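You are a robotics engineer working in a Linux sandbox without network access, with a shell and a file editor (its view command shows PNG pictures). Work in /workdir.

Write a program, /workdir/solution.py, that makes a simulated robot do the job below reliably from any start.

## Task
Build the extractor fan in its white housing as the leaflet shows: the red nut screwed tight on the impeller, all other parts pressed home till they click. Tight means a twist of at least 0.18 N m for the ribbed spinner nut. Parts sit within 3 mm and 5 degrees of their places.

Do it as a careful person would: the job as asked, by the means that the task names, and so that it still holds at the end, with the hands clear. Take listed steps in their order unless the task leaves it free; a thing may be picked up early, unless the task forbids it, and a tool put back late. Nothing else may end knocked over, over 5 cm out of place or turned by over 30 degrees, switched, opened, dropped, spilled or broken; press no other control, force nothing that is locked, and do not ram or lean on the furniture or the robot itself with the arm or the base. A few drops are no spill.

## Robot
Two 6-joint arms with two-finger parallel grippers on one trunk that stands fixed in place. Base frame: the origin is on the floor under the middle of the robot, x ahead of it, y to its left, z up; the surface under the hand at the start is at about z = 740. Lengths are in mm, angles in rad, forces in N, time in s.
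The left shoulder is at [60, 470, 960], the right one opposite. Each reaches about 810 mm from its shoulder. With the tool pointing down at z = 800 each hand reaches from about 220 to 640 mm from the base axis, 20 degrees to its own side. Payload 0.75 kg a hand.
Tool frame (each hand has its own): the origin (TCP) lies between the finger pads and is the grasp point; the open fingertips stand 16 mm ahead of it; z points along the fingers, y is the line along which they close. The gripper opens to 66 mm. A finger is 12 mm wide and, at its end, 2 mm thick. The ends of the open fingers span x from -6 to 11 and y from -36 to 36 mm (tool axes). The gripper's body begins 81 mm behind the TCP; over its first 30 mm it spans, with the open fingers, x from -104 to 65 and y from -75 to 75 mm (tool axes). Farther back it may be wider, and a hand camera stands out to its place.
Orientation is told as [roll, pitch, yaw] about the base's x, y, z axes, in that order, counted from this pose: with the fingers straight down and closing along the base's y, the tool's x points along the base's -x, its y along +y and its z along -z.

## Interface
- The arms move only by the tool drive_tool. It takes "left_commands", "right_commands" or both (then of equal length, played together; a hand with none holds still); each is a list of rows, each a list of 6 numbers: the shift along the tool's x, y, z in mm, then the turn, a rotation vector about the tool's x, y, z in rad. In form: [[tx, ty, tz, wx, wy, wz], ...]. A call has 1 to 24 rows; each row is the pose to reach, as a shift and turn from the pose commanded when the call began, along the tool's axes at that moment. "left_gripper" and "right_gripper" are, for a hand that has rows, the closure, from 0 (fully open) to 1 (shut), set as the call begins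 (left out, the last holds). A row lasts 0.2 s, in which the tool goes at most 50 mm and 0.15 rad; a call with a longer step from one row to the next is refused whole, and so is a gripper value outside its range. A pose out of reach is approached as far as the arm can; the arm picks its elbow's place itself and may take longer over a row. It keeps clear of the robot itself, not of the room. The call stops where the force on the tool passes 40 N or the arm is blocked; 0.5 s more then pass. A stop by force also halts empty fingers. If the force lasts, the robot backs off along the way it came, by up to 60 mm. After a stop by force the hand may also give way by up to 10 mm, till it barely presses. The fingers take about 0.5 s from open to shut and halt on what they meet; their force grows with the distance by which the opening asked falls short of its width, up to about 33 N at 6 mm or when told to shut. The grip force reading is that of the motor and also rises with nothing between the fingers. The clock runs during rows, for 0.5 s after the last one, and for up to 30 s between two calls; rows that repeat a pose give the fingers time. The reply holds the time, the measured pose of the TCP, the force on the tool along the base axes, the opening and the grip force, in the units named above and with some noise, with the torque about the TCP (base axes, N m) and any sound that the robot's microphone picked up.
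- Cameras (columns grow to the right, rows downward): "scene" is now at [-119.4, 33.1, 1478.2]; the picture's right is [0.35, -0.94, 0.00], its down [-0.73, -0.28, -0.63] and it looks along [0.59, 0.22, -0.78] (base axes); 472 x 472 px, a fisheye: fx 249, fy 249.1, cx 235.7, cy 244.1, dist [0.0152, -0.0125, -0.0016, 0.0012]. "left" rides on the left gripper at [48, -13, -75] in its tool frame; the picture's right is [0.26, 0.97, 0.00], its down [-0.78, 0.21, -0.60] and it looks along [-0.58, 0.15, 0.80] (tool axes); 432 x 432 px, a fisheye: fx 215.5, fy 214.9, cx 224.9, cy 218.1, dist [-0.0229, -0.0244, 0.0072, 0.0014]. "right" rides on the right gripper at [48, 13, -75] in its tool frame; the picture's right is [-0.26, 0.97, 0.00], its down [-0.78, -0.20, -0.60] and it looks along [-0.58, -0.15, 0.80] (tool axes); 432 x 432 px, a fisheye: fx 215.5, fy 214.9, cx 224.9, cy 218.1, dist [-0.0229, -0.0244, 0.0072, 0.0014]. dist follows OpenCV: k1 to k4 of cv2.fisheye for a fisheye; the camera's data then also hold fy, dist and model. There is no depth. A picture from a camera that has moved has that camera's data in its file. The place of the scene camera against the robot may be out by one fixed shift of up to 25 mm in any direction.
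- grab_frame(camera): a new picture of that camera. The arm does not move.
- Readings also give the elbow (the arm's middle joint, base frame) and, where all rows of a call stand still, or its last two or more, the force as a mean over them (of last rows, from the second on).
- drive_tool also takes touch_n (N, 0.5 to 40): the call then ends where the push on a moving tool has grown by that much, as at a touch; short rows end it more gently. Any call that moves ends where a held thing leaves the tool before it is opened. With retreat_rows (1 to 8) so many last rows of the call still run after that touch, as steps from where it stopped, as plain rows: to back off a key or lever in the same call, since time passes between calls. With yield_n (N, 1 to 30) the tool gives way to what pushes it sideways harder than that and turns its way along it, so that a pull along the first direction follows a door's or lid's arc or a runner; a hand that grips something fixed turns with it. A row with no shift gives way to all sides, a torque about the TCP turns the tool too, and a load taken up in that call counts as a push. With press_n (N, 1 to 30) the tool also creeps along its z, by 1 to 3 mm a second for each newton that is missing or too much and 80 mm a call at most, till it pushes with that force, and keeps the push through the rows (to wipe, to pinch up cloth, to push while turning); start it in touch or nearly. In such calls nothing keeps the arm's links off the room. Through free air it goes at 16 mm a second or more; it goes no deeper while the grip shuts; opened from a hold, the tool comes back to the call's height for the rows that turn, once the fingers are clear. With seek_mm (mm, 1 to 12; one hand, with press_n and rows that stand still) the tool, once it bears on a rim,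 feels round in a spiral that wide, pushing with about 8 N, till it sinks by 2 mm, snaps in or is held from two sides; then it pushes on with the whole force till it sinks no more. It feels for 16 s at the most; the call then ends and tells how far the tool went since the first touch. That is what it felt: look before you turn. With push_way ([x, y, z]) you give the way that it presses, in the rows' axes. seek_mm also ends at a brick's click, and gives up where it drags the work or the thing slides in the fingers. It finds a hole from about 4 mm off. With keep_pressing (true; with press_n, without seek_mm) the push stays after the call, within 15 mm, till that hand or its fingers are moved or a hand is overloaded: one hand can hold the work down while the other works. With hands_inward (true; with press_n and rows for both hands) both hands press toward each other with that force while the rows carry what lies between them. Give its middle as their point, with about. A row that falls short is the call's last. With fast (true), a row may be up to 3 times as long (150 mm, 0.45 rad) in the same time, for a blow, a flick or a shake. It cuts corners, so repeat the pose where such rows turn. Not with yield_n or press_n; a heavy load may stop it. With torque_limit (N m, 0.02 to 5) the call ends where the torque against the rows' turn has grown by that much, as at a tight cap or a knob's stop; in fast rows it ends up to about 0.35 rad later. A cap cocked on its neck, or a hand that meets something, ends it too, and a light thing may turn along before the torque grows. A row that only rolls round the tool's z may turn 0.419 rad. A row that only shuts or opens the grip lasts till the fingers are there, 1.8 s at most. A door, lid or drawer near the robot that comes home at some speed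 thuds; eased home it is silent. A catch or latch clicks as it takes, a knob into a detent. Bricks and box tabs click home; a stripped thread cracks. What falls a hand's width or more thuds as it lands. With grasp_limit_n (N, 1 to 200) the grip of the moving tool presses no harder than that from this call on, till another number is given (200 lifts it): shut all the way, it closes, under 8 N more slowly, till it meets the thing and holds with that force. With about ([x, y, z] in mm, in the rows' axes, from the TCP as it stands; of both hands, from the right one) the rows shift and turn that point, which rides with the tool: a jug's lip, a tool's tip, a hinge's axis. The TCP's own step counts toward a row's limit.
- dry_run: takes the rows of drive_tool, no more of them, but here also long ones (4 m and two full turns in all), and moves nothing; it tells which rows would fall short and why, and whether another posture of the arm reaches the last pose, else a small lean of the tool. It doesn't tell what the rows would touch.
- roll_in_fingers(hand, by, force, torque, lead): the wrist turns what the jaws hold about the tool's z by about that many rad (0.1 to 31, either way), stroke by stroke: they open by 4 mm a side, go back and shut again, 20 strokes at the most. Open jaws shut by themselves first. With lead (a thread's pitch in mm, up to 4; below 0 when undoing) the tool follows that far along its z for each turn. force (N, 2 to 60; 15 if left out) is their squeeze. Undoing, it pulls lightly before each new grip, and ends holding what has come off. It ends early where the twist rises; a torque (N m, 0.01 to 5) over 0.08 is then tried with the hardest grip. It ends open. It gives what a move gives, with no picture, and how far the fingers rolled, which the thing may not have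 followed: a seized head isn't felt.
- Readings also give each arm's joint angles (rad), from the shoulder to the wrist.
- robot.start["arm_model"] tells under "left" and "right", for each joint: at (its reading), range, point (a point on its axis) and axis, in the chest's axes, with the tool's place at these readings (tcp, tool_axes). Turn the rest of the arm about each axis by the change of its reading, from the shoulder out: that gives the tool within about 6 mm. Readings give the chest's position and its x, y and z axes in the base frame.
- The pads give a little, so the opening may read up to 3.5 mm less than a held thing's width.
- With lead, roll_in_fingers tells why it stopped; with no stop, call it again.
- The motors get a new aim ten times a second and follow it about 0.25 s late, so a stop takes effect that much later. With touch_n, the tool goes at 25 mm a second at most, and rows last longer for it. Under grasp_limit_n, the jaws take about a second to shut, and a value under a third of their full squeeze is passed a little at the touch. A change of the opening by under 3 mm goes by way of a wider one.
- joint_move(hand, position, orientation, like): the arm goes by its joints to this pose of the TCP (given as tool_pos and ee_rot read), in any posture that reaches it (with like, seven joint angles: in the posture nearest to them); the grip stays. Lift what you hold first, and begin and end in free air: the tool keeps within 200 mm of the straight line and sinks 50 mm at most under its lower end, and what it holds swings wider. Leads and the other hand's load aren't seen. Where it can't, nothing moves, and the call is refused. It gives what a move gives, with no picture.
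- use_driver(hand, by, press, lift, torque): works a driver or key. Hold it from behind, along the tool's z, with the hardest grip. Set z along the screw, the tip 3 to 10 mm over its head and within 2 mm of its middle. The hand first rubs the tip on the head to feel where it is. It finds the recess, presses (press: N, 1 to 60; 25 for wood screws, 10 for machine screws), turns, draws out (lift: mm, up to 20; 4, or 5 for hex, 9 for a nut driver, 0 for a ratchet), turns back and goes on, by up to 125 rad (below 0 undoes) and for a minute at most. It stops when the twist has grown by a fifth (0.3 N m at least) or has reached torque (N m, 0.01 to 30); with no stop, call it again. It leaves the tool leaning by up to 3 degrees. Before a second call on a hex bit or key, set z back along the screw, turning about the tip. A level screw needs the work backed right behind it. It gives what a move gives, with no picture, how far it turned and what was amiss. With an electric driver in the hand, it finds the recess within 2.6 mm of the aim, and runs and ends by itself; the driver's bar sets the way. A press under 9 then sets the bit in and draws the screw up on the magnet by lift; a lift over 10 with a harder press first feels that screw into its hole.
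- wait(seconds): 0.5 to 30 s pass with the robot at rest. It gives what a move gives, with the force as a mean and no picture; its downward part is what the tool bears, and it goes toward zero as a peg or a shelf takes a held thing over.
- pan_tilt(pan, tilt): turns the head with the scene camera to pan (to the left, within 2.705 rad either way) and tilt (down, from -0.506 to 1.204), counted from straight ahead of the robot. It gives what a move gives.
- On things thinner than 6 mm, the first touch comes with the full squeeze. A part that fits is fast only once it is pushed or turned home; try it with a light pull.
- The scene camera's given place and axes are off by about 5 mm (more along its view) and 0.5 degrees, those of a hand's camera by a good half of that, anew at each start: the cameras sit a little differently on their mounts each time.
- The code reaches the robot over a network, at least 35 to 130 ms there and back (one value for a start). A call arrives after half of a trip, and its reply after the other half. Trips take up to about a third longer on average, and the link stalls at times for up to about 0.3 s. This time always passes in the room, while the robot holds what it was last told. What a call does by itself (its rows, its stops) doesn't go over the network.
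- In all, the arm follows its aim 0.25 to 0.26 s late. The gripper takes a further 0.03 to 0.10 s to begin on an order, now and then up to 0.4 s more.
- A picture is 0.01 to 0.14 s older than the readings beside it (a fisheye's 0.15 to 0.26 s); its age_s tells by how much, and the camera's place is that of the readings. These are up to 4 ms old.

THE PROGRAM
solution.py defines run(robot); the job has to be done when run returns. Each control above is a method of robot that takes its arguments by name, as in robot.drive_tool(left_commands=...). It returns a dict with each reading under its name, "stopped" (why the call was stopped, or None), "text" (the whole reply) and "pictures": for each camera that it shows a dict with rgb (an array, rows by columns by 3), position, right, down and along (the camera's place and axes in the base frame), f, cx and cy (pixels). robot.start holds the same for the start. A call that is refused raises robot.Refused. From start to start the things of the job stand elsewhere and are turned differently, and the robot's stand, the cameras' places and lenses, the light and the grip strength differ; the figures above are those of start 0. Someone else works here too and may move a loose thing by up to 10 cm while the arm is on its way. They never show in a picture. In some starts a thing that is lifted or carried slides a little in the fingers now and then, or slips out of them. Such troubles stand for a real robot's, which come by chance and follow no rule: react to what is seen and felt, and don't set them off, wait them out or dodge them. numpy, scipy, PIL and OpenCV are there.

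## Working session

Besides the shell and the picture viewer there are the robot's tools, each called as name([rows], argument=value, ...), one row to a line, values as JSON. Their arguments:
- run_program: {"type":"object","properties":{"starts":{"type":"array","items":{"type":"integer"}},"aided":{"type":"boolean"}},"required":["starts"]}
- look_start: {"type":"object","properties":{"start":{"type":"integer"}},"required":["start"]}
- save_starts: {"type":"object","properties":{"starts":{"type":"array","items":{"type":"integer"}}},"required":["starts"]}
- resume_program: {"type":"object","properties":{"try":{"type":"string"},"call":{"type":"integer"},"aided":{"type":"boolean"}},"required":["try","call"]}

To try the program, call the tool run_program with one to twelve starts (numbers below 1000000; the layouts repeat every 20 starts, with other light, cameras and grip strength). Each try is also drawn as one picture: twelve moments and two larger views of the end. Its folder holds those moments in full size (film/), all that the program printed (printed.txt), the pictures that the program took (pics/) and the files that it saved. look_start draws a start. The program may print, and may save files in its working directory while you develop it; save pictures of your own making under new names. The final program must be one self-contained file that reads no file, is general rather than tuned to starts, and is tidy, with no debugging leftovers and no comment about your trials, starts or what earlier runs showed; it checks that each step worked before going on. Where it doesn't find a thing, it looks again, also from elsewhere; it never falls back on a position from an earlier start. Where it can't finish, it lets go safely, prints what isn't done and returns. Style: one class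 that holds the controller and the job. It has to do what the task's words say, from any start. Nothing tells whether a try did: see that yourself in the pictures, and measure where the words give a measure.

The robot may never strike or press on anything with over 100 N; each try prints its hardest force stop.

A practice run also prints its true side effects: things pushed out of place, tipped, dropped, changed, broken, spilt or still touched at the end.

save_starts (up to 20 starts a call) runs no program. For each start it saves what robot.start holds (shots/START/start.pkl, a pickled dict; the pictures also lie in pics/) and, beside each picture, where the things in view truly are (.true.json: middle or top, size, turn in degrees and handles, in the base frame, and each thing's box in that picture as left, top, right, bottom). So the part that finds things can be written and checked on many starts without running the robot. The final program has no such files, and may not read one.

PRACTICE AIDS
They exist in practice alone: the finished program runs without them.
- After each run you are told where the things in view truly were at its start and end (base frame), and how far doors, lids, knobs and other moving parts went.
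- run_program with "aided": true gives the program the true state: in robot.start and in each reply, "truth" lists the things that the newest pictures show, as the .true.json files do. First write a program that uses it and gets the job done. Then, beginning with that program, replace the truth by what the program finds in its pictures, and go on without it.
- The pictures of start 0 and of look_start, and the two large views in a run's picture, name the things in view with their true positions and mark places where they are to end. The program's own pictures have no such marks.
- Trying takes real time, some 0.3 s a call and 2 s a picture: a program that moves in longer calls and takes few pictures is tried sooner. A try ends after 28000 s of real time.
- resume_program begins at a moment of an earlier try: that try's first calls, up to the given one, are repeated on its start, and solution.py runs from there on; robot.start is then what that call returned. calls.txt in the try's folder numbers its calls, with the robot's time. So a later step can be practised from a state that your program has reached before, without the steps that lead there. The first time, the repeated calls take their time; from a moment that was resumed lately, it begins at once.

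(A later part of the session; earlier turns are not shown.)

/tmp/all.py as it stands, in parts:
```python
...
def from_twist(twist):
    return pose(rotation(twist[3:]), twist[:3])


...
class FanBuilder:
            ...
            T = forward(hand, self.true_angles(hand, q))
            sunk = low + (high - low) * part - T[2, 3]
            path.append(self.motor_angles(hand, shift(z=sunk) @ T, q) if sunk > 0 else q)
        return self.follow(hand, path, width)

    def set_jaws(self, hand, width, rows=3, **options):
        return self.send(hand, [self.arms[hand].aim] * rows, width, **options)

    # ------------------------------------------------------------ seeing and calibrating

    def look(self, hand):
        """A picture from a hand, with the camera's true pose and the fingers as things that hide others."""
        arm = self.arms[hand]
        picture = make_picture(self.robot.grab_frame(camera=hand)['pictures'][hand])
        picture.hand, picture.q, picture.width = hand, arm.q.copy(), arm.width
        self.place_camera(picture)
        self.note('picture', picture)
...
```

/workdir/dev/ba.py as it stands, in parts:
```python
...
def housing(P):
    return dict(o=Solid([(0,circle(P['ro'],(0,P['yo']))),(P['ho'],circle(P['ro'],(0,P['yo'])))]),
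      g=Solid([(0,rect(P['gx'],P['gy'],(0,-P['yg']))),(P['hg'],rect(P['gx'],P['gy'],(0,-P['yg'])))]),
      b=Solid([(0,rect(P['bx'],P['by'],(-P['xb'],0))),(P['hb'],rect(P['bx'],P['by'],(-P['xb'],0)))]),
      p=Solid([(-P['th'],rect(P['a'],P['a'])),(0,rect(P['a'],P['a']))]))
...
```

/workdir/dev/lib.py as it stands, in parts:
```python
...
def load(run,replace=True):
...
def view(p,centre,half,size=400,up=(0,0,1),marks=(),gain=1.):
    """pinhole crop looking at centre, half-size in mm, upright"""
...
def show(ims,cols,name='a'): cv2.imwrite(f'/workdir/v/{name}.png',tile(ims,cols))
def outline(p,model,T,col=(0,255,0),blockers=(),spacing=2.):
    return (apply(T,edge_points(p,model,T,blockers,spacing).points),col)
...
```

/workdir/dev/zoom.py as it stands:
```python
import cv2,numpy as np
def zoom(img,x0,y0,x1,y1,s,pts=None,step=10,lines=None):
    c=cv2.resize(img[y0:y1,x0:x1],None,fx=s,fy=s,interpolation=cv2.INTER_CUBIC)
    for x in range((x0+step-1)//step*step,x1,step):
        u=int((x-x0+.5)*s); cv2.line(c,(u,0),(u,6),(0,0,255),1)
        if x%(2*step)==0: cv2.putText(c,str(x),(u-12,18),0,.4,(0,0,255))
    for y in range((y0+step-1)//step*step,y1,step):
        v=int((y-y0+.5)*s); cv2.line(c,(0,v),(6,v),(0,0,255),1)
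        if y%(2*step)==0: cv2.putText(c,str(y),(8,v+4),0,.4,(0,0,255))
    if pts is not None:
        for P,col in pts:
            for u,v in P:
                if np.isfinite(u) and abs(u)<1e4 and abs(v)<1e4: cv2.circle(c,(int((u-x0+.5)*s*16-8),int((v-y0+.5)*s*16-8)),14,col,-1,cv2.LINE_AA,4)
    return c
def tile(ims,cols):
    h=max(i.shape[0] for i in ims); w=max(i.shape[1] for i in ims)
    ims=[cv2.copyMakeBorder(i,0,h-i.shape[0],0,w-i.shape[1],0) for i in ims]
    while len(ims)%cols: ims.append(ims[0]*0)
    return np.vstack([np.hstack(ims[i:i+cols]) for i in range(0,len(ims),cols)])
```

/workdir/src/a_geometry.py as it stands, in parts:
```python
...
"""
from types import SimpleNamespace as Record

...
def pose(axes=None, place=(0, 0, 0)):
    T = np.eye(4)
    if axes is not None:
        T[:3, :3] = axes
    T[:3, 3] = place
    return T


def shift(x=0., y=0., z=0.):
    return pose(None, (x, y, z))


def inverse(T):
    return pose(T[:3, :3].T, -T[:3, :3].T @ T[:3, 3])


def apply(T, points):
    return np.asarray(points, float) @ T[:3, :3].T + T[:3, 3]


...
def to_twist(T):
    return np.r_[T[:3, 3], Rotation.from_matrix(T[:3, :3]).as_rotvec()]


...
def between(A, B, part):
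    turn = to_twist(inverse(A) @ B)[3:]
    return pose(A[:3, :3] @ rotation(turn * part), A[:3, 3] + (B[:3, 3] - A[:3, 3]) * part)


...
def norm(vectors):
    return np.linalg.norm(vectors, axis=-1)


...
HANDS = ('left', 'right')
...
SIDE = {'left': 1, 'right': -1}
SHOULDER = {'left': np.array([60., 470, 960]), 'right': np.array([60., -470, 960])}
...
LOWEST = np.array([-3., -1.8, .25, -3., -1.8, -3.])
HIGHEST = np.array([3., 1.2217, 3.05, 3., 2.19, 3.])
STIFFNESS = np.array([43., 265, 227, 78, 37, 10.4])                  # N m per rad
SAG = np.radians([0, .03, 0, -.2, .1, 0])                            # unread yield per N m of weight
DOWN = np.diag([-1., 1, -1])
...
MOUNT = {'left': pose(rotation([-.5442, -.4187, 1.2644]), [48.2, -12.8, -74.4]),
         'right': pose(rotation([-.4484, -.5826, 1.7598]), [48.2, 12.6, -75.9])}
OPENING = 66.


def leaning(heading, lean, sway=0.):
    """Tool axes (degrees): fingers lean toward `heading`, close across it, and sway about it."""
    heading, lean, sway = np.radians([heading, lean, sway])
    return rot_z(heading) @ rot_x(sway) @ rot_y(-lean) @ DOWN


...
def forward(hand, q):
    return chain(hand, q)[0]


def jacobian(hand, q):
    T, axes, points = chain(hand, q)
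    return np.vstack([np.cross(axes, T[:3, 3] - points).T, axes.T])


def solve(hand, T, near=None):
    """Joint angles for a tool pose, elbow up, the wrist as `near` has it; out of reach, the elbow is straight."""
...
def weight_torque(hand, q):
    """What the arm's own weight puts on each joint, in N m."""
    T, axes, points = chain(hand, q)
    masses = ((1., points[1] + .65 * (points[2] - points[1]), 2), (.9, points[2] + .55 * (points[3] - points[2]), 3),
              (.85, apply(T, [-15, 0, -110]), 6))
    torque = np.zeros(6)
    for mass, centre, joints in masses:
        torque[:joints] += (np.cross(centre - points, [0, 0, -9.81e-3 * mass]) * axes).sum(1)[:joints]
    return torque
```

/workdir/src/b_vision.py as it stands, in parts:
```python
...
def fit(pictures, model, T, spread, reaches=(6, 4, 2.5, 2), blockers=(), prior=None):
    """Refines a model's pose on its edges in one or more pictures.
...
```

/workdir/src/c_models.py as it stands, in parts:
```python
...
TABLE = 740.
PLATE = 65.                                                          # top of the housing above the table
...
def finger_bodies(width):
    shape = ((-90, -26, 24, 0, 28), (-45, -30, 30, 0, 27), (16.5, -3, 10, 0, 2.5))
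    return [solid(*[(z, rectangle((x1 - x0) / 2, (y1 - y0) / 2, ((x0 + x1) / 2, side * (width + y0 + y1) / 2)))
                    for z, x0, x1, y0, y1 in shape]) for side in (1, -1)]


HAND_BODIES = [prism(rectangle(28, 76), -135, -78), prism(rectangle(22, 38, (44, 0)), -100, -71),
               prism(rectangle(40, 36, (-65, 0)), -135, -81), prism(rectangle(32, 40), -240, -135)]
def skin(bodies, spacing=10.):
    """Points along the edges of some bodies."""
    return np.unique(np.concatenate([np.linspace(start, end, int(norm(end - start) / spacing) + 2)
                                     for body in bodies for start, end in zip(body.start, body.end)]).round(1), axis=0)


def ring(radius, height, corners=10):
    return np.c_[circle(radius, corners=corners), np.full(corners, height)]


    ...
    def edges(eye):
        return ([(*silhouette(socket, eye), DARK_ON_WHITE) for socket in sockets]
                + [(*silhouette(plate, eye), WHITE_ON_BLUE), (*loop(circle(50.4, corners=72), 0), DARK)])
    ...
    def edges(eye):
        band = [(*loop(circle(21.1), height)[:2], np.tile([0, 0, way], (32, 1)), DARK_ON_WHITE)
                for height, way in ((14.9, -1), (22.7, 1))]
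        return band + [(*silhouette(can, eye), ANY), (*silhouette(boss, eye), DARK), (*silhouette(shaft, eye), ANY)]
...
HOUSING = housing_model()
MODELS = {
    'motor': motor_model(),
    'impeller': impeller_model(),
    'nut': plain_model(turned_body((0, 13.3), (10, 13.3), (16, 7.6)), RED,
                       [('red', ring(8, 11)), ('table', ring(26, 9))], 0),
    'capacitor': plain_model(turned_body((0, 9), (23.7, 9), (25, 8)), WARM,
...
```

View /workdir/start0/pics/000_scene.png

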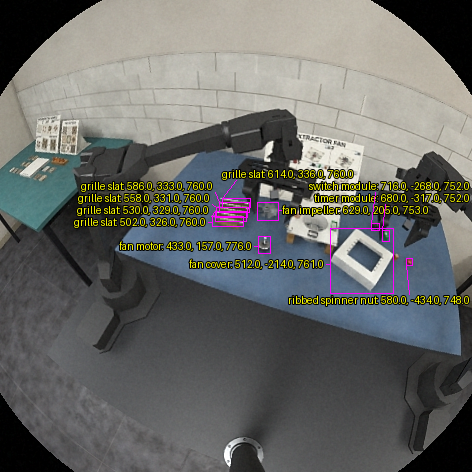

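```bash
cd /workdir && cat dev/e6.py dev/t6.py dev/t7.py && python3 dev/t7.py | head -40; ls runs runs/011_start2 | head -50; python3 - <<'E'
import json
d=json.load(open('/workdir/shots/0/pics/000_scene.true.json'))
for k,v in d.items():
    if k!='things': print(k,str(v)[:600])
for t in d['things']: print(t)
E
```

```text
def experiment(b):
    b.learn_arms(); b.fr=[]
    for h in HANDS:
        s=SIDE[h]
        for c,R in (([400,s*300,1000],leaning(-10*s,-10)),([470,s*380,980],leaning(-10*s,0)),([400,s*250,1000],leaning(-50*s,-10))):
            b.travel(h,pose(R,c)); b.look(h)
        for c,R in (([575,0,890],leaning(-42*s,38)),([575,s*60,890],leaning(-90*s,50)),([450,s*200,890],leaning(-30*s,35)),([400,s*400,870],leaning(0,20)),([700,s*350,870],leaning(0,45)),([560,s*330,870],leaning(-90*s,40))):
            b.travel(h,pose(R,c)); a=b.motor_angles(h,pose(R,c)); back=np.array([.02,.07,.04,.03,.04,.03])
            for sg in (1,-1,1,-1):
                k=np.array([1,1,1,1,1,1])*sg
                b.send(h,[a-back*k,a-back*k,a-back*k/2,a,a]); b.fr.append((h,k,a,b.arms[h].q.copy()))
        b.travel(h,b.rest_pose(h))
from lib import *
import time
ims=[]
for s in (2,8,9,17):
    P,d=load(f'011_start{s}'); H=d['state']['housing']; tr=truth(s); tr['stand']=tr['slat2']@shift(z=-10)
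    for hand,pics,names in (('left',P[-6:-3],('motor','impeller','stand')),('right',P[-3:],('nut','capacitor','timer','switch','cover'))):
        for p in pics: p.blockers=p.blockers+[(HOUSING.hull,H,3)]; p.classes=colour_classes(p,740)
        places=grid(np.arange(300,850,4.),np.arange(0,520,4.)*SIDE[hand],740)
        for n in names:
            m=MODELS[n]; t=time.time()
            yaws=np.arange(-np.pi/2,np.pi/2-.01,np.pi/12) if m.period==np.pi else [0]
            F=search(pics,m,places,yaws); T=F[0][1]; t1=time.time()-t
            best=max((fit(pics,m,T@pose(rot_z(a)),np.array([6,6,1,.001,.001,.2 if m.period else 1e-6]),(5,3,2,1.5)) for a in (np.arange(4)*m.period/4 if n=='impeller' else (0,np.pi/2) if n=='cover' else (0,))),key=lambda f:f.count)
            e=lambda T:'%.0f %.0f %.0f'%(*(T-tr[n])[:2,3],np.degrees(wrap(yaw_of(T)-yaw_of(tr[n]),np.pi))*(m.period==np.pi)) if n in tr else str(T[:2,3])
            print(s,n,'%.2f %.2f'%(F[0][0],F[1][0]),e(T),'| fit',e(best.pose),'%.2f %d'%(best.share,best.count),'t %.1f %.1f'%(t1,time.time()-t-t1))
            if s==9: ims.append(view(pics[0],best.pose[:3,3]+[0,0,15],abs(m.hull.corners).max()*1.6,300,marks=[outline(pics[0],m,best.pose)]))
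show(ims,4)
import json,glob,numpy as np
for s in range(20):
    T={}
    for f in glob.glob(f'shots/{s}/pics/*.true.json'):
        for t in json.load(open(f))['things']: T[(t['name'],tuple(t['centre']))]=t
    o=[]
    for key,sh in (('motor',1),('impeller',1),('nut',-1),('capac',-1),('timer',-1),('switch',-1),('cover',-1),('stand',1)):
        L=[t for (n,c),t in T.items() if key in n]
        if key=='stand':
            L=sorted([t for (n,c),t in T.items() if 'grille' in n],key=lambda t:t['centre'][0])[-1:]
        if not L: o.append(' '*20); continue
        t=L[0]; c=t['centre']; d=np.hypot(c[0]-60,c[1]-470*sh)
        o.append(('%3d,%4d y%3d d%3d'%(c[0],c[1],t['yaw']+90,d)) if key not in('motor','impeller','nut','capac') else '%3d,%4d d%3d'%(c[0],c[1],d))
    print('%2d'%s,' | '.join(x.strip().ljust(13) for x in o))
 0 433, 157 d486 | 629, 205 d627 | 580,-434 d521 | 575,-363 d525 | 680,-317 y 20 d638 | 716,-268 y  0 d686 | 512,-214 y-25 d519 | 614, 336 y  5 d569
 1 539, 215 d542 | 639, 191 d642 | 489,-428 d431 | 532,-409 d475 | 642,-398 y 35 d586 | 712,-400 y 15 d655 | 529,-256 y -5 d515 | 635, 387 y 27 d580
 2 534, 205 d543 | 651, 189 d654 | 539,-394 d484 |               | 638,-372 y 32 d586 | 671,-430 y  9 d612 | 588,-229 y  4 d580 | 651, 326 y-31 d608
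 3 397, 137 d473 | 550, 193 d562 | 405,-409 d350 | 672,-396 d616 | 498,-428 y 17 d440 | 713,-339 y 21 d666 | 511,-204 y-14 d523 | 603, 330 y-13 d560
 4 417, 179 d460 | 560, 175 d580 | 391,-360 d348 | 448,-386 d396 | 640,-405 y  0 d583 | 726,-288 y-26 d690 | 551,-243 y 14 d540 | 628, 345 y-25 d581
 5 459,  61 d571 | 561, 208 d565 | 376,-372 d330 |               | 757,-319 y -1 d713 |               | 523,-222 y  9 d525 | 649, 414 y 32 d591
 6 397,  56 d533 | 619, 243 d603 | 400,-266 d396 | 556,-420 d498 | 670,-276 y  7 d640 | 603,-441 y-24 d543 | 535,-255 y  1 d521 | 654, 389 y 10 d599
 7 489, 127 d549 | 634, 221 d625 | 434,-409 d378 | 608,-407 d551 | 681,-298 y -4 d644 | 722,-343 y-27 d674 | 537,-240 y  6 d529 | 517, 360 y 13 d470
 8 451, 178 d488 | 555, 232 d549 | 491,-397 d437 | 434,-290 d415 | 590,-433 y-19 d531 | 775,-362 y-31 d723 | 575,-225 y 16 d570 | 661, 370 y -1 d609
 9 513, 134 d564 | 620, 240 d605 | 397,-253 d400 | 516,-436 d457 | 632,-430 y-22 d573 | 717,-394 y-12 d661 | 588,-231 y 22 d579 | 675, 375 y -9 d622
10 539, 224 d538 | 641, 214 d634 | 601,-440 d541 | 438,-391 d386 | 601,-375 y  0 d549 | 726,-370 y-33 d673 | 552,-248 y -3 d539 | 529, 379 y 23 d477
11 416, 152 d477 | 616, 177 d628 | 414,-354 d372 | 550,-361 d501 | 746,-309 y-31 d704 | 678,-299 y-11 d641 | 513,-229 y  0 d513 | 509, 326 y -3 d471
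12 386,  78 d509 | 603, 180 d615 | 395,-245 d403 | 436,-382 d386 | 724,-338 y -7 d676 | 684,-419 y -4 d626 | 550,-216 y  5 d551 | 586, 327 y-21 d545
13 414,  83 d524 | 589, 184 d601 | 404,-359 d361 | 604,-390 d549 | 757,-377 y  8 d703 | 725,-301 y -3 d686 | 540,-247 y  3 d529 | 553, 369 y 25 d503
14 475, 190 d500 | 662, 171 d672 | 461,-402 d406 | 539,-419 d481 | 744,-390 y 34 d688 | 655,-404 y-14 d598 | 513,-213 y-19 d520 | 659, 394 y  3 d603
15 371,  69 d507 | 610, 172 d625 | 606,-375 d554 | 433,-293 d412 | 552,-428 y 10 d493 | 646,-434 y  7 d587 | 560,-236 y -3 d552 | 543, 351 y 20 d497
16 407, 135 d482 | 549, 174 d571 | 418,-344 d379 | 538,-406 d482 | 589,-439 y 15 d529 | 714,-298 y  5 d676 | 569,-244 y 11 d556 | 547, 346 y 21 d502
17 475, 155 d521 | 642, 200 d641 | 381,-398 d328 | 509,-425 d451 | 644,-399 y-29 d588 | 768,-288 y -4 d731 | 522,-216 y  8 d527 | 555, 397 y 12 d500
18 404,  64 d532 | 595, 174 d611 | 533,-398 d478 | 594,-372 d542 | 681,-268 y -4 d653 | 767,-304 y 23 d726 | 456,-220 y 13 d468 | 523, 341 y-19 d480
19 481, 210 d494 | 595, 170 d613 | 467,-380 d416 | 586,-398 d530 | 640,-327 y -3 d597 | 759,-362 y-10 d707 | 451,-218 y 36 d465 | 615, 330 y-24 d572
runs:
002_start1
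003_start0
004_start0
004_start1
004_start2
005_start0
006_start0
007_start0
008_start0
009_start0
010_start0
011_start17
011_start2
011_start8
011_start9

runs/011_start2:
calls.txt
dump.pkl
film
film.png
log.txt
pics
printed.txt
solution.py
time_s 0.0
{'name': 'fan impeller', 'centre': [629.0, 205.0, 753.0], 'size': [91.0, 93.0, 26.0], 'yaw': -88.0, 'tilt': 0, 'foot_top_z': [740.0, 766.0], 'box': [257, 202, 278, 220]}
{'name': 'fan motor', 'centre': [433.0, 157.0, 776.0], 'size': [42.0, 42.0, 72.0], 'yaw': -91.0, 'tilt': 0, 'foot_top_z': [740.0, 812.0], 'box': [258, 236, 270, 253]}
{'name': 'ribbed spinner nut', 'centre': [580.0, -434.0, 748.0], 'size': [26.0, 26.0, 16.0], 'yaw': -77.0, 'tilt': 0, 'foot_top_z': [740.0, 756.0], 'box': [406, 258, 412, 265]}
{'name': 'capacitor', 'centre': [575.0, -363.0, 752.0], 'size': [18.0, 18.0, 25.0], 'yaw': -86.0, 'tilt': 0, 'foot_top_z': [740.0, 765.0]}
{'name': 'timer module', 'centre': [680.0, -317.0, 752.0], 'size': [16.0, 40.0, 25.0], 'yaw': -70.0, 'tilt': 0, 'foot_top_z': [740.0, 765.0], 'box': [382, 230, 389, 241]}
{'name': 'switch module', 'centre': [716.0, -268.0, 752.0], 'size': [28.0, 18.0, 24.0], 'yaw': -90.0, 'tilt': 0, 'foot_top_z': [740.0, 764.0], 'box': [371, 223, 379, 230]}
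{'name': 'fan cover', 'centre': [512.0, -214.0, 761.0], 'size': [184.0, 184.0, 42.0], 'yaw': -115.0, 'tilt': 0, 'foot_top_z': [740.0, 782.0], 'box': [330, 228, 393, 293]}
{'name': 'grille slat', 'centre': [502.0, 326.0, 760.0], 'size': [127.0, 5.0, 20.0], 'yaw': -85.0, 'tilt': 0, 'foot_top_z': [750.0, 770.0], 'box': [212, 216, 243, 226]}
{'name': 'grille slat', 'centre': [530.0, 329.0, 760.0], 'size': [127.0, 5.0, 20.0], 'yaw': -85.0, 'tilt': 0, 'foot_top_z': [750.0, 770.0], 'box': [215, 211, 246, 221]}
{'name': 'grille slat', 'centre': [558.0, 331.0, 760.0], 'size': [127.0, 5.0, 20.0], 'yaw': -85.0, 'tilt': 0, 'foot_top_z': [750.0, 770.0], 'box': [216, 207, 247, 217]}
{'name': 'grille slat', 'centre': [586.0, 333.0, 760.0], 'size': [127.0, 5.0, 20.0], 'yaw': -85.0, 'tilt': 0, 'foot_top_z': [750.0, 770.0], 'box': [219, 202, 249, 212]}
{'name': 'grille slat', 'centre': [614.0, 336.0, 760.0], 'size': [127.0, 5.0, 20.0], 'yaw': -85.0, 'tilt': 0, 'foot_top_z': [750.0, 770.0], 'box': [222, 198, 250, 207]}
```

```bash
cd /workdir && cat dev/sheet.py; ls runs/006_start0/pics | head -50 | tr '\n' ' '; python3 dev/sheet.py 006 4 0.9 5 8 14 17 21 25 28 32; ls v; head -30 runs/011_start2/calls.txt; python3 - <<'E'
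import pickle
d=pickle.load(open('/workdir/runs/011_start2/dump.pkl','rb')) if 0 else None
E
```

```text
import sys,cv2,numpy as np,glob
# usage: sheet.py run cols scale idx...
run=sys.argv[1]; cols=int(sys.argv[2]); sc=float(sys.argv[3])
d=glob.glob(f'/workdir/runs/{run}*')[0]
fs=sorted(glob.glob(d+'/pics/*.png'))
sel=[fs[int(i)] for i in sys.argv[4:]] if len(sys.argv)>4 else fs
ims=[]
for f in sel:
    im=cv2.imread(f); im=cv2.resize(im,(int(432*sc),int(432*sc)),interpolation=cv2.INTER_CUBIC)
    if 'scene' not in f: im=im[::-1,::-1].copy()
    cv2.putText(im,f"{fs.index(f)}:"+f.split('/')[-1][:-4],(2,14),0,.5,(0,255,255)); ims.append(im)
while len(ims)%cols: ims.append(ims[0]*0)
cv2.imwrite('/workdir/v/a.png',np.vstack([np.hstack(ims[i:i+cols]) for i in range(0,len(ims),cols)]))
print(len(fs))
000_left.json 000_left.png 000_right.json 000_right.png 000_scene.json 000_scene.png 005_left.json 005_left.png 007_left.json 007_left.png 010_left.json 010_left.png 012_left.json 012_left.png 015_left.json 015_left.png 017_left.json 017_left.png 020_left.json 020_left.png 022_left.json 022_left.png 024_left.json 024_left.png 029_right.json 029_right.png 031_right.json 031_right.png 034_right.json 034_right.png 036_right.json 036_right.png 039_right.json 039_right.png 041_right.json 041_right.png 044_right.json 044_right.png 046_right.json 046_right.png 049_right.json 049_right.png 168_left.json 168_left.png 173_left.json 173_left.png 178_left.json 178_left.png 184_left.json 184_left.png 39
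a.png
1 0.8 s joint_move
2 3.2 s drive_tool
3 4.0 s joint_move
4 6.2 s drive_tool
5 8.6 s drive_tool
6 8.7 s grab_frame
7 12.0 s drive_tool
8 12.1 s grab_frame
9 14.8 s drive_tool
10 14.9 s grab_frame
11 17.9 s drive_tool
12 17.9 s grab_frame
13 20.5 s drive_tool
14 20.6 s grab_frame
15 23.8 s drive_tool
16 24.0 s grab_frame
17 26.1 s drive_tool
18 26.2 s grab_frame
19 28.7 s drive_tool
20 28.8 s grab_frame
21 30.9 s drive_tool
22 31.0 s grab_frame
23 34.7 s drive_tool
24 37.1 s drive_tool
25 37.2 s grab_frame
26 40.6 s drive_tool
27 40.7 s grab_frame
28 43.5 s drive_tool
29 43.6 s grab_frame
30 46.7 s drive_tool
```

View /workdir/v/a.png

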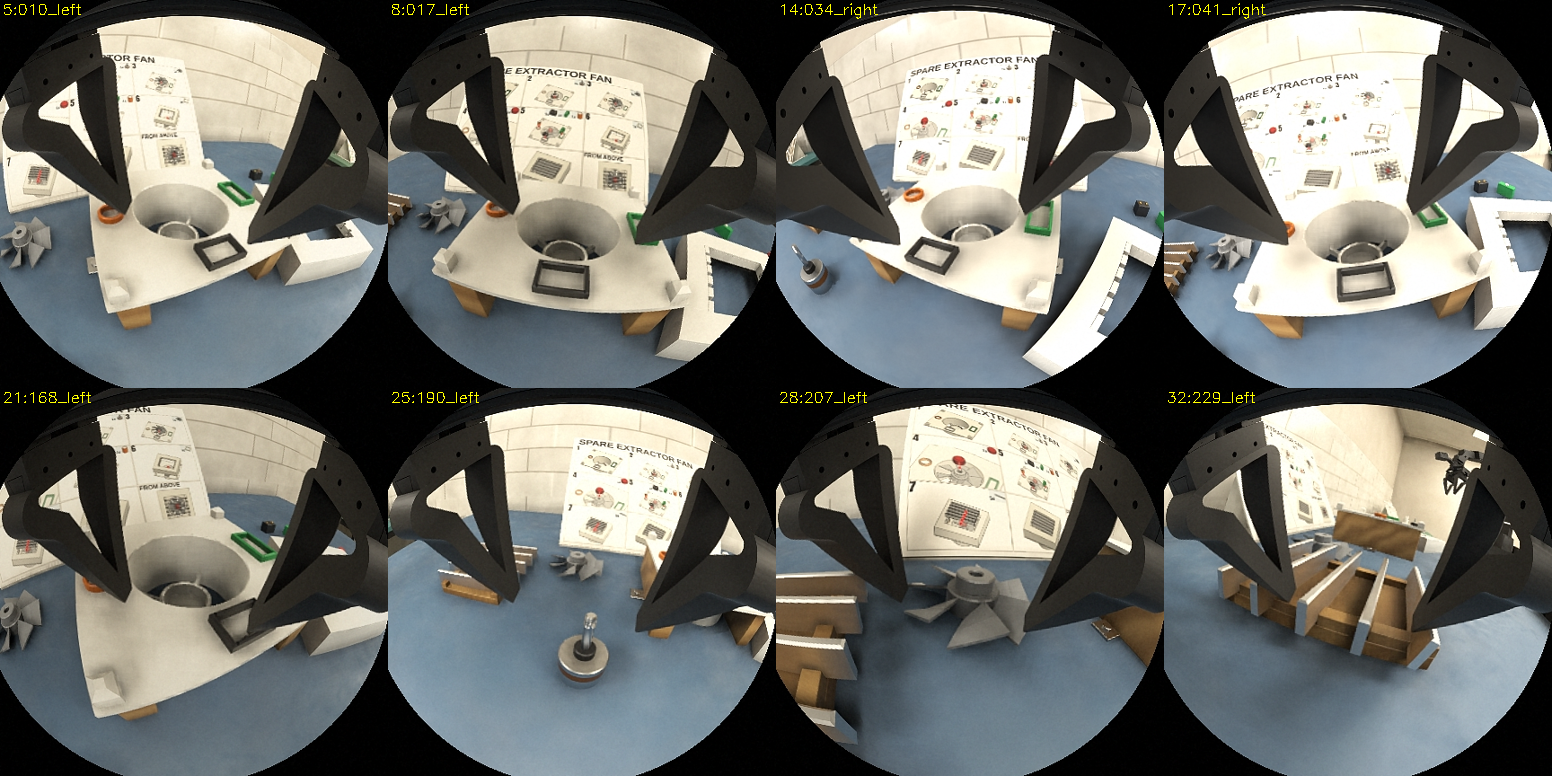

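```bash
cd /workdir && cat >> src/a_geometry.py <<'E'

def slack(hand, q):
    """Middle and half width of the band in which friction lets a joint's aim lie off its angle."""
    load = weight_torque(hand, q) / STIFFNESS
    return (-load * [0, .56, .5, .6, 0, 0] - [0, .004, 0, 0, 0, 0],
            abs(load) * [0, .56, 0, 0, 0, 0] + [.003, .002, .006, .004, .006, .002])


def heading_of(tool):
    """The way, in degrees, across which the fingers close."""
    return np.degrees(np.arctan2(-tool[0, 1], tool[1, 1]))


def bearing(hand, place):
    """The way, in degrees, from a shoulder to a place."""
    return np.degrees(np.arctan2(*(place[:3] - SHOULDER[hand])[1::-1]))

E
python3 - <<'E'
import re
s=open('/workdir/src/a_geometry.py').read()
s=s.replace("    return torque\n\n\ndef slack","    return torque\n\n\ndef slack").replace("    return torque\n\ndef slack","    return torque\n\n\ndef slack")
s=s.replace("OPENING = 66.\n","OPENING = 66.\nTIP = np.array([10., 0, 15.5])                                       # lowest corner of a leaning finger\n")
open('/workdir/src/a_geometry.py','w').write(s)
s=open('/workdir/src/d_control.py').read()
i=s.index("    # ------------------------------------------------------------ seeing and calibrating")
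open('/workdir/src/e_seeing.py','w').write(s[i:])
E
cat > src/d_control.py <<'E'

class FanBuilder:
    """Calibrates and drives the two soft arms, finds the parts and puts the fan together."""

    def __init__(self, robot):
        self.robot = robot
        self.heard = ''
        self.arms = {hand: Record(offset=np.zeros(6), mount=MOUNT[hand], trim=np.zeros((2, 6)), q=None, aim=None,
                                  part=None, held=None) for hand in HANDS}
        self.housing = shift(575, 0, TABLE + PLATE)
        self.sightings = []
        self.places = {}
        self.done = []
        self.take_reading(robot.start)
        for arm in self.arms.values():
            arm.aim = arm.q.copy()

    # ------------------------------------------------------------ readings and true poses

    def take_reading(self, reply):
        self.reply = reply
        for hand, arm in self.arms.items():
            axes = Rotation.from_euler('xyz', reply[hand + '_ee_rot']).as_matrix() @ DOWN
            coarse = np.delete(reply[hand + '_joint angles'], 2) * [-SIDE[hand], 1, 1, -SIDE[hand], 1, -SIDE[hand]]
            arm.q = solve(hand, pose(axes, reply[hand + '_tool_pos']), coarse)
            arm.width = reply[hand + '_grip_width']

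    def true_angles(self, hand, q, offset=None):
        return q + (self.arms[hand].offset if offset is None else offset) + SAG * weight_torque(hand, q)

    def tool(self, hand):
        """Where the tool truly is."""
        return forward(hand, self.true_angles(hand, self.arms[hand].q))

    def motor_angles(self, hand, T, near=None):
        """The readings at which the tool truly has pose T."""
        true = solve(hand, T, near)
        return true - self.arms[hand].offset - SAG * weight_torque(hand, true)

    def reachable(self, hand, T, spare=.12):
        q = self.motor_angles(hand, T)
        return bool((q > LOWEST + spare).all() and (q < HIGHEST - spare).all() and q[4] > .25 and abs(q[3]) < 2.4)

    def obstacles(self, ignore=()):
        """The convex bodies on the table, each with its pose."""
        found = [(MODELS[name].hull, T) for name, T in self.places.items() if name not in ignore]
        if 'housing' not in ignore:
            found += [(body, self.housing) for body in [HOUSING.hull] + HOUSING.posts + HOUSING.bodies]
        return found

    def hand_bodies(self, hand):
        tool = self.tool(hand)
        return [(body, tool) for body in finger_bodies(self.arms[hand].width) + HAND_BODIES]

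    def room(self, T, width, obstacles):
        """How far a hand at pose T stays from the table and from the obstacles."""
        points = apply(T, hand_skin(round(width)))
        return min([points[:, 2].min() - TABLE + 8] + [distance(body, place, points) for body, place in obstacles])

    # ------------------------------------------------------------ moving

    def send(self, hand, aims, width=None, **options):
        """Plays a list of joint aims, one a row, splitting steps that are too long. Tells whether all were played."""
        arm = self.arms[hand]
        path, waiting = [arm.aim], [np.clip(aim, LOWEST, HIGHEST) for aim in aims[::-1]]
        while waiting:
            step = to_twist(inverse(forward(hand, path[-1])) @ forward(hand, waiting[-1]))
            if norm(step[:3]) > 47 or norm(step[3:]) > .14:
                waiting.append((path[-1] + waiting[-1]) / 2)
            else:
                path.append(waiting.pop())
        if width is not None:
            options[hand + '_gripper'] = float(np.clip(1 - width / OPENING, 0, 1))
        for first in range(1, len(path), 24):
            back, part = inverse(forward(hand, arm.aim)), path[first:first + 24]
            options[hand + '_commands'] = [to_twist(back @ forward(hand, aim)).tolist() for aim in part]
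            self.take_reading(self.robot.drive_tool(**options))
            self.heard += self.reply['text']
            if self.reply['stopped']:
                self.note('stopped', self.reply['stopped'])
                arm.aim = arm.q + slack(hand, arm.q)[0]
                self.reset_aim(hand)
                return False
            arm.aim = part[-1]
        return True

    def reset_aim(self, hand):
        """Gives the present aim again in absolute terms, since rows only ever add to it."""
        T = forward(hand, self.arms[hand].aim)
        self.take_reading(self.robot.joint_move(
            hand=hand, position=T[:3, 3].tolist(),
            orientation=Rotation.from_matrix(T[:3, :3] @ DOWN).as_euler('xyz').tolist()))

    def follow(self, hand, path, width=None, push=None, rest=1):
        """Takes the joints along a path, leading each by what its friction needs.

        `push` is a force and a torque (N, N m, base axes, at the TCP) to bear on what the hand touches.
        """
        arm = self.arms[hand]
        start, last, aims = arm.q, arm.q, []
        for q in path:
            way = np.sign(q - last) * (abs(q - last) > 2e-4)
            middle, half = slack(hand, q)
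            aims.append(q + middle + arm.trim[0] + way * (half + arm.trim[1]))
            if push is not None:
                aims[-1] += jacobian(hand, q).T @ (push * np.repeat([1e-3, 1], 3)) / STIFFNESS
            last = np.where(way != 0, q, last)
        done = self.send(hand, aims + aims[-1:] * rest, width)
        if done and push is None:
            miss = np.clip(last - arm.q, -.01, .01) * abs(way) + .003 * way * (abs(arm.q - start) < 3e-4)
            arm.trim = np.clip(arm.trim + .12 * miss * [np.ones(6), way], -.012, .012)
        return done

    def move(self, hand, goal, speed=20., **options):
        """Straight to a true pose, at `speed` mm a row."""
        start, q = self.tool(hand), self.arms[hand].q
        gap = to_twist(inverse(start) @ goal)
        rows = int(max(norm(gap[:3]) / speed, norm(gap[3:]) / (speed * .004))) + 1
        path = []
        for k in range(rows):
            q = self.motor_angles(hand, between(start, goal, (k + 1) / rows), q)
            path.append(q)
        return self.follow(hand, path, **options)

    def correction(self, hand, goal, point, within):
        """How far `point` (tool frame) is from where the goal has it, and a change of few joints that mends it."""
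        now = self.tool(hand)
        miss = np.r_[apply(goal, point) - apply(now, point), to_twist(goal @ inverse(now))[3:]] / within
        slope = jacobian(hand, self.arms[hand].q)
        slope[:3] += np.cross(slope[3:].T, now[:3, :3] @ point).T
        slope /= within[:, None]
        free = np.ones(6, bool)
        for _ in range(6):
            change = np.zeros(6)
            change[free] = np.linalg.solve(slope[:, free].T @ slope[:, free] + 300 * np.eye(free.sum()),
                                           slope[:, free].T @ miss)
            effect = np.where(free, abs(change) * norm(slope.T), np.inf)
            if effect.min() > .5 or free.sum() == 1:
                break
            free[effect.argmin()] = False
        return miss, change * free

    def settle(self, hand, goal, across=.6, along=1.5, turn=.012, point=TIP, tries=8):
        """Creeps till `point` (tool frame) is where the goal has it, within so much across and along the vertical."""
        within = np.array([across, across, along, turn, turn, turn])
        for left in range(tries, -1, -1):
            miss, change = self.correction(hand, goal, point, within)
            if abs(miss).max() < 1 or not left or not self.follow(hand, [self.arms[hand].q + change]):
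                break
        self.note('settled', hand, tries - left, miss * within * [1, 1, 1, 57, 57, 57])
        return abs(miss).max() < 1

    def travel(self, hand, goal, speed=35., **options):
        """By the joints to a true pose, never lower than the straight way there."""
        start, end = self.arms[hand].q, self.motor_angles(hand, goal)
        low, high = self.tool(hand)[2, 3], goal[2, 3]
        gap = to_twist(inverse(self.tool(hand)) @ goal)
        rows = int(max(norm(gap[:3]) / speed, max(norm(gap[3:]), abs(end - start).max()) / (speed * .0035))) + 1
        path = []
        for part in (np.arange(rows) + 1) / rows:
            q = start + (end - start) * part
            T = forward(hand, self.true_angles(hand, q))
            sunk = low + (high - low) * part - T[2, 3]
            path.append(self.motor_angles(hand, shift(z=sunk) @ T, q) if sunk > 0 else q)
        return self.follow(hand, path, **options)

    def set_jaws(self, hand, width, rows=3, **options):
        return self.send(hand, [self.arms[hand].aim] * rows, width, **options)

    def relax(self, hand):
        """Takes all load off the hand without moving it."""
        self.follow(hand, [self.arms[hand].q], push=np.zeros(6))

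E
python3 - <<'E'
s=open('/workdir/src/c_models.py').read()
s=s.replace('''def ring(radius''','''@lru_cache(None)
def hand_skin(width):
    return np.concatenate([skin(finger_bodies(width), 5.), skin(HAND_BODIES)])


def distance(body, T, points):
    """The least distance from points to a convex body at pose T; a little short beside its edges."""
    local = apply(inverse(T), points)
    low, high = body.corners.min(0), body.corners.max(0)
    boxed = np.maximum(low - local, local - high).max(1)
    near = boxed < max(boxed.min(), 0) + 25
    return np.maximum((local[near] @ body.normal.T - body.offset).max(1), boxed[near]).min()


def ring(radius''')
open('/workdir/src/c_models.py','w').write(s)
s=open('/workdir/src/a_geometry.py').read()
s=s.replace("from types import","from functools import lru_cache\nfrom types import")
open('/workdir/src/a_geometry.py','w').write(s)
E
cat > dev/t9.py <<'E'
from lib import *
for span in (560,570,580,585,590,595,598):
    T=pose(leaning(0,40),[60+span+128.4,470,807]); print(span,solve('left',T))
P,d=load('011_start9'); b=d['b']
for p in P[:18]:
    f=fit([p],HOUSING,b.housing,np.array([2,2,2,.006,.006,.006]),(3,2,1.5)); print(p.index,'%.2f'%f.share,f.count,to_twist(inverse(b.housing)@f.pose)*[1,1,1,57,57,57])
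E
python3 dev/t9.py
```

```text
560 [0.   0.99 0.98 0.   0.48 0.  ]
570 [0.   1.03 0.89 0.   0.52 0.  ]
580 [0.   1.08 0.78 0.   0.58 0.  ]
585 [0.   1.11 0.72 0.   0.61 0.  ]
590 [0.   1.15 0.65 0.   0.64 0.  ]
595 [0.   1.19 0.57 0.   0.68 0.  ]
598 [0.   1.22 0.52 0.   0.71 0.  ]
0 0.61 125 [ 0.37 -0.31  0.44 -0.11 -0.04 -0.  ]
1 0.62 154 [-0.4   0.02  0.25 -0.05  0.03  0.14]
2 0.67 175 [-0.57 -0.21 -0.26  0.05  0.15 -0.34]
3 0.77 178 [-0.34 -0.38 -0.59  0.04 -0.14 -0.15]
4 0.68 189 [ 0.66 -1.84 -0.51 -0.13 -0.17 -0.13]
5 0.70 235 [-0.4   0.42  0.58 -0.05  0.09  0.24]
6 0.58 160 [-0.42  0.41  0.04 -0.01  0.06 -0.1 ]
7 0.70 218 [ 0.53 -0.13 -0.29 -0.09 -0.04  0.24]
8 0.69 202 [ 0.14  0.02 -0.22  0.05 -0.11 -0.02]
9 0.51 119 [ 1.29  0.74 -0.25  0.03  0.12 -0.06]
10 0.50 116 [-0.26  0.09  0.21 -0.02 -0.01 -0.11]
11 0.58 155 [-0.19  0.09 -0.41 -0.17  0.15 -0.04]
12 0.65 167 [0.47 0.45 1.01 0.29 0.   0.21]
13 0.65 179 [-0.19  0.87 -1.81  0.12 -0.07 -0.08]
14 0.59 199 [-0.13 -0.07  0.53 -0.07  0.04 -0.1 ]
15 0.51 136 [-1.29 -0.39  0.06  0.07 -0.02  0.04]
16 0.56 188 [ 0.24 -0.12 -0.26  0.05  0.12  0.09]
17 0.12 35 [ 0.52  0.06  1.42 -0.03 -0.06 -0.06]
```

```bash
cd /workdir && grep -E "housing|stopped" runs/011_start9/log.txt | tail -10; cat > dev/t9.py <<'E'
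from lib import *
P,d=load('011_start9'); b=d['b']
show([view(p,b.housing[:3,3],130,520,marks=[outline(p,HOUSING,b.housing)]) for p in (P[17],P[15],P[9])],3)
E
python3 dev/t9.py
```

```text
31.1 c22 housing left 0.81 243
37.1 c25 housing right 0.66 139
40.2 c27 housing right 0.62 143
43.0 c29 housing right 0.64 175
46.2 c31 housing right 0.69 178
49.2 c33 housing right 0.73 205
52.6 c35 housing right 0.71 238
54.8 c37 housing right 0.65 177
57.5 c39 housing right 0.72 240
59.9 c41 housing right 0.28 83
```

View /workdir/v/a.png

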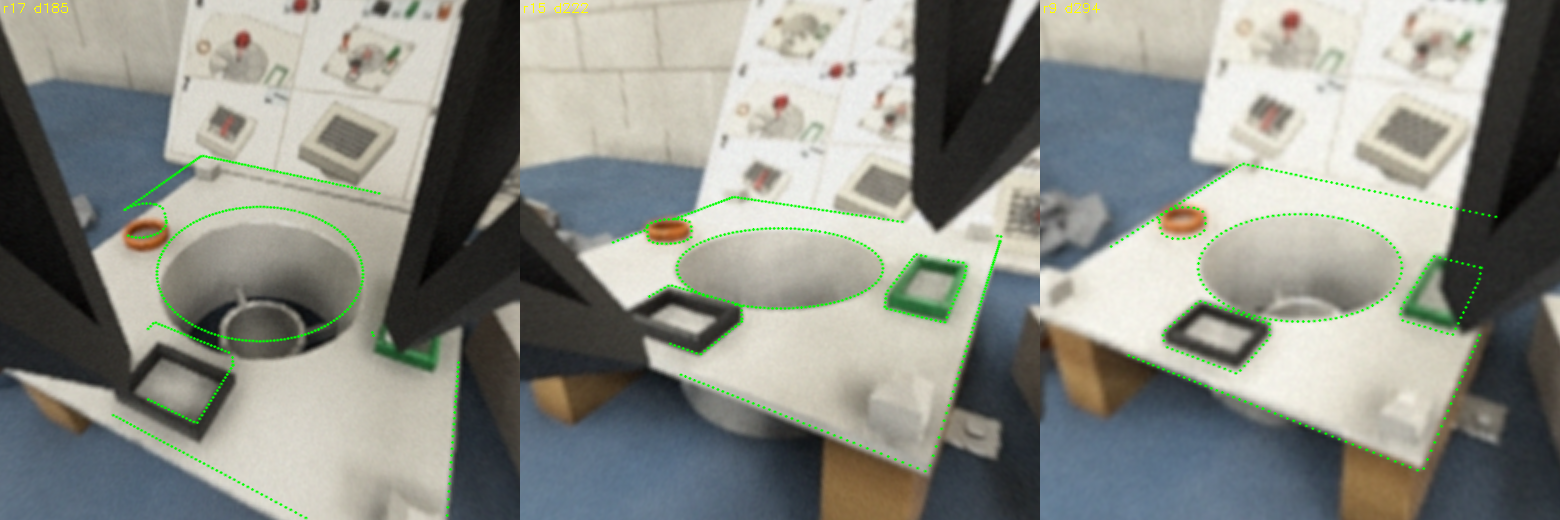

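```bash
cd /workdir && cat > dev/t9.py <<'E'
from lib import *
for s in (2,8,9,17):
  P,d=load(f'011_start{s}'); b=d['b']
  for h in HANDS:
    M=[to_twist(inverse(forward(h,p.q))@p.told) for p in P if p.hand==h]; M=np.array(M); m=np.median(M,0)
    print(s,h,norm((M-m)[:,:3]).round(1))
print(P[17].q)
P,d=load(f'011_start9')
print(P[17].q, d['replies'][39][2]['text'])
print(d['replies'][40][2])
E
python3 dev/t9.py; cat runs/011_start9/pics/041_right.json
```

```text
2 left [0.5 0.8 0.4 1.  0.2 0.6 0.3 0.5 0.5 0.7 0.9 0.5]
2 right [0.4 0.8 0.5 0.9 0.8 0.5 0.8 0.7 0.2 0.9 0.5 0.6]
8 left [0.4 0.8 0.1 0.8 2.1 0.6 0.8 0.5 0.  0.6 0.8 0.3]
8 right [0.5 0.7 0.4 0.3 0.4 0.7 1.  0.5 0.3 0.3 0.2 0.7]
9 left [0.4 0.7 0.1 0.5 0.2 0.4 0.4 0.4 0.2 0.7 0.7 0.4]
9 right [0.2 0.5 0.3 0.5 0.4 0.9 0.8 0.6 1.2 0.8 0.5 0.9]
17 left [0.5 0.5 0.5 1.  0.3 0.4 0.8 0.4 0.9 0.7 0.2 0.4]
17 right [0.3 0.5 0.1 0.4 0.6 0.8 0.6 1.  0.2 0.8 0.4 0.6]
[0.76 1.1  0.41 0.   1.53 0.17]
[0.76 1.16 0.29 0.01 1.59 0.18] time: 59.9
left_tool_pos: [401.0, 330.5, 981.4]
left_ee_rot: [-0.012, -0.188, -0.314]
left_force: [4.1, -2.7, -1.2]
left_moment: [0.01, 0.02, 0.0]
left_grip_width: 66.1
left_finger_force: 0.1
left_joint angles: [0.389, -0.054, 0.0, 1.913, -0.002, 1.094, 0.073]
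left_elbow: [99.9, 453.0, 1262.9]
right_tool_pos: [506.8, -44.0, 860.2]
right_ee_rot: [0.03, -0.098, 0.578]
right_force: [3.0, 3.4, 1.5]
right_moment: [-0.22, 0.11, 0.06]
right_grip_width: 66.1
right_finger_force: 0.0
right_joint angles: [0.757, 1.162, 0.0, 0.295, 0.012, 1.583, 0.178]
right_elbow: [277.0, -265.0, 1025.0]
right joints allow a turn about the tool's z of: [2.793, -3.142]
chest position: [-0.0, 0.2, 960.1]
chest axes: [[1.0, 0.0, 0.0], [0.0, 1.0, 0.0], [0.0, 0.0, 1.0]]
head pan, tilt: [0.241, 0.489]
{'stopped': None, 'text': 'taken', 'taken': ''}
{"position": [491.3, -135.9, 969.7], "right": [-0.3305, 0.83, 0.4492], "down": [0.8831, 0.104, 0.4576], "along": [0.333, 0.548, -0.7673], "f": 215.5, "cx": 224.9, "cy": 218.1, "fy": 214.9, "dist": [-0.0229, -0.0244, 0.0072, 0.0014], "model": "fisheye", "age_s": 0.231}
```

```bash
cd /workdir && cat > dev/t9.py <<'E'
from lib import *
for s in (8,9):
  P,d=load(f'011_start{s}'); b=d['b']
  for h in ('right',):
    Q=[p for p in P if p.hand==h]
    M=[to_twist(inverse(forward(h,p.q))@p.told) for p in Q]; M=np.array(M); m=from_twist(np.median(M,0))
    for a,p in zip(Q[:-1],Q[1:]):
        q=solve(h,p.told@inverse(m),p.q)
        print(p.index,(q-p.q)*1e3,'moved',p.q-a.q)
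E
python3 dev/t9.py
```

```text
10 [-1.11 -4.95  9.6   0.23 -5.9   0.44] moved [ 0.19  0.68 -1.2  -0.24  0.86  0.75]
11 [-0.2   0.51 -1.95  0.55  1.46 -0.31] moved [-0.25 -0.38  0.86  0.28 -0.87 -0.77]
12 [ 0.39 -0.6   0.81  0.22  0.88 -0.84] moved [-0.25  0.17 -0.36  0.41  0.5  -0.92]
13 [ 0.26 -2.75  4.07 -0.39 -1.13 -1.27] moved [ 0.04  0.23 -0.49  0.07  0.34  0.77]
14 [-0.27  0.97 -0.46 -2.1  -2.87  0.8 ] moved [ 0.36 -0.21  0.55 -0.84 -0.65  0.94]
15 [-2.24  0.77 -0.95  3.08 -1.27 -4.72] moved [-0.03 -0.33  0.67 -0.3  -0.49 -0.38]
16 [-0.31 -2.49  5.42 -0.49 -3.52  0.63] moved [-0.12  0.31 -0.7   0.53  0.63 -0.93]
17 [ 0.4   1.36 -3.59 -0.65  2.63  0.53] moved [ 0.    0.25 -0.5   0.14  0.35  0.59]
21 [ 0.22 -1.14  1.01 -0.86 -0.42 -0.9 ] moved [-0.33 -0.94  1.22  0.07  0.06  0.11]
22 [ 0.74  0.39 -0.93 -1.14  1.39 -0.12] moved [-0.23  0.02  0.02 -0.04 -0.21 -0.22]
23 [-1.23 -1.31  1.91 -0.52 -0.16 -0.09] moved [ 0.39  0.06 -0.14 -0.05  0.24 -0.31]
10 [ -0.26   5.84 -10.96   0.37   4.76  -1.79] moved [ 0.17  0.58 -1.04 -0.2   0.83  0.73]
11 [-0.25  0.76 -1.69  0.61  0.37 -0.48] moved [-0.25 -0.27  0.66  0.26 -0.79 -0.78]
12 [-0.67 -0.76  0.09  0.77  0.56  0.78] moved [-0.26  0.18 -0.39  0.41  0.51 -0.91]
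13 [ 0.48  2.03 -4.54  0.03  2.55  3.44] moved [ 0.04  0.18 -0.39  0.07  0.29  0.73]
14 [-0.9   4.85 -9.68  1.11  4.56 -4.05] moved [ 0.36 -0.15  0.44 -0.83 -0.59  0.94]
15 [-0.81  1.81 -1.13 -2.71 -1.24  2.33] moved [-0.02 -0.36  0.73 -0.3  -0.51 -0.37]
16 [-1.11  0.92 -2.66  1.06  2.47 -1.38] moved [-0.12  0.31 -0.71  0.52  0.63 -0.93]
17 [ 0.05 -6.49 17.14 -0.13 -9.44 -0.44] moved [-0.    0.25 -0.5   0.14  0.35  0.59]
21 [ 1.3  -0.52 -1.21 -0.63  3.47  1.03] moved [-0.34 -0.96  1.24  0.08  0.04  0.09]
22 [ 1.43 -0.89  0.35 -1.08  0.14  1.26] moved [-0.22  0.04  0.01 -0.05 -0.21 -0.22]
23 [-0.94 -1.96  0.85  0.78  1.45 -0.15] moved [ 0.38  0.05 -0.14 -0.04  0.25 -0.32]
```

```bash
cd /workdir && cat > dev/t9.py <<'E'
from lib import *
P,d=load(f'011_start9'); b=d['b']
R=[r for k,kw,r in d['replies'][24:41] if k=='drive_tool']
X=np.array([np.r_[r['left_tool_pos'],np.array(r['left_ee_rot'])*1e3,np.array(r['left_joint angles'])*1e3] for r in R]); print(X.std(0)); 
for h in HANDS:
  Q=[p for p in P if p.hand==h]
  M=np.array([to_twist(inverse(forward(h,p.q))@p.told) for p in Q]); m=from_twist(np.median(M,0))
  for p in Q[:8]: print(to_twist(inverse(forward(h,p.q))@p.told@inverse(m))*[1,1,1,1e3,1e3,1e3])
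E
python3 dev/t9.py; grep -n "grab\|wait" dev/e[1-5].py | head
```

```text
[0.18 0.25 0.55 0.   1.92 0.87 0.97 2.34 0.   1.41 0.   0.87 0.97]
[-0.14 -0.25  0.23 -0.26 -0.23 -0.8 ]
[-0.53  0.32  0.29  0.21 -0.22  0.45]
[ 0.04 -0.   -0.04  0.13 -0.89  0.84]
[ 0.16 -0.35 -0.27  1.12 -0.25 -1.15]
[ 0.04 -0.01 -0.22 -0.02 -0.44 -1.12]
[-0.22  0.27  0.04 -0.48  0.91  0.66]
[ 0.09 -0.33 -0.01 -0.76 -0.02 -0.21]
[ 0.27 -0.07 -0.26  1.48 -1.5  -0.54]
[-0.36  0.1   0.04 -1.09 -1.92 -0.11]
[-0.3   0.4   0.17 -0.42  0.36 -0.24]
[-0.35 -0.01  0.01 -0.45 -0.51  0.12]
[ 0.01 -0.05 -0.53 -0.31 -0.76  1.25]
[ 0.01  0.29 -0.    0.1   0.55  1.86]
[-0.84  0.16  0.34  0.23  0.22 -1.26]
[-0.13 -0.36  0.73  1.1  -0.95  0.52]
[ 0.18 -0.5  -0.14 -1.01  0.53  0.26]
```

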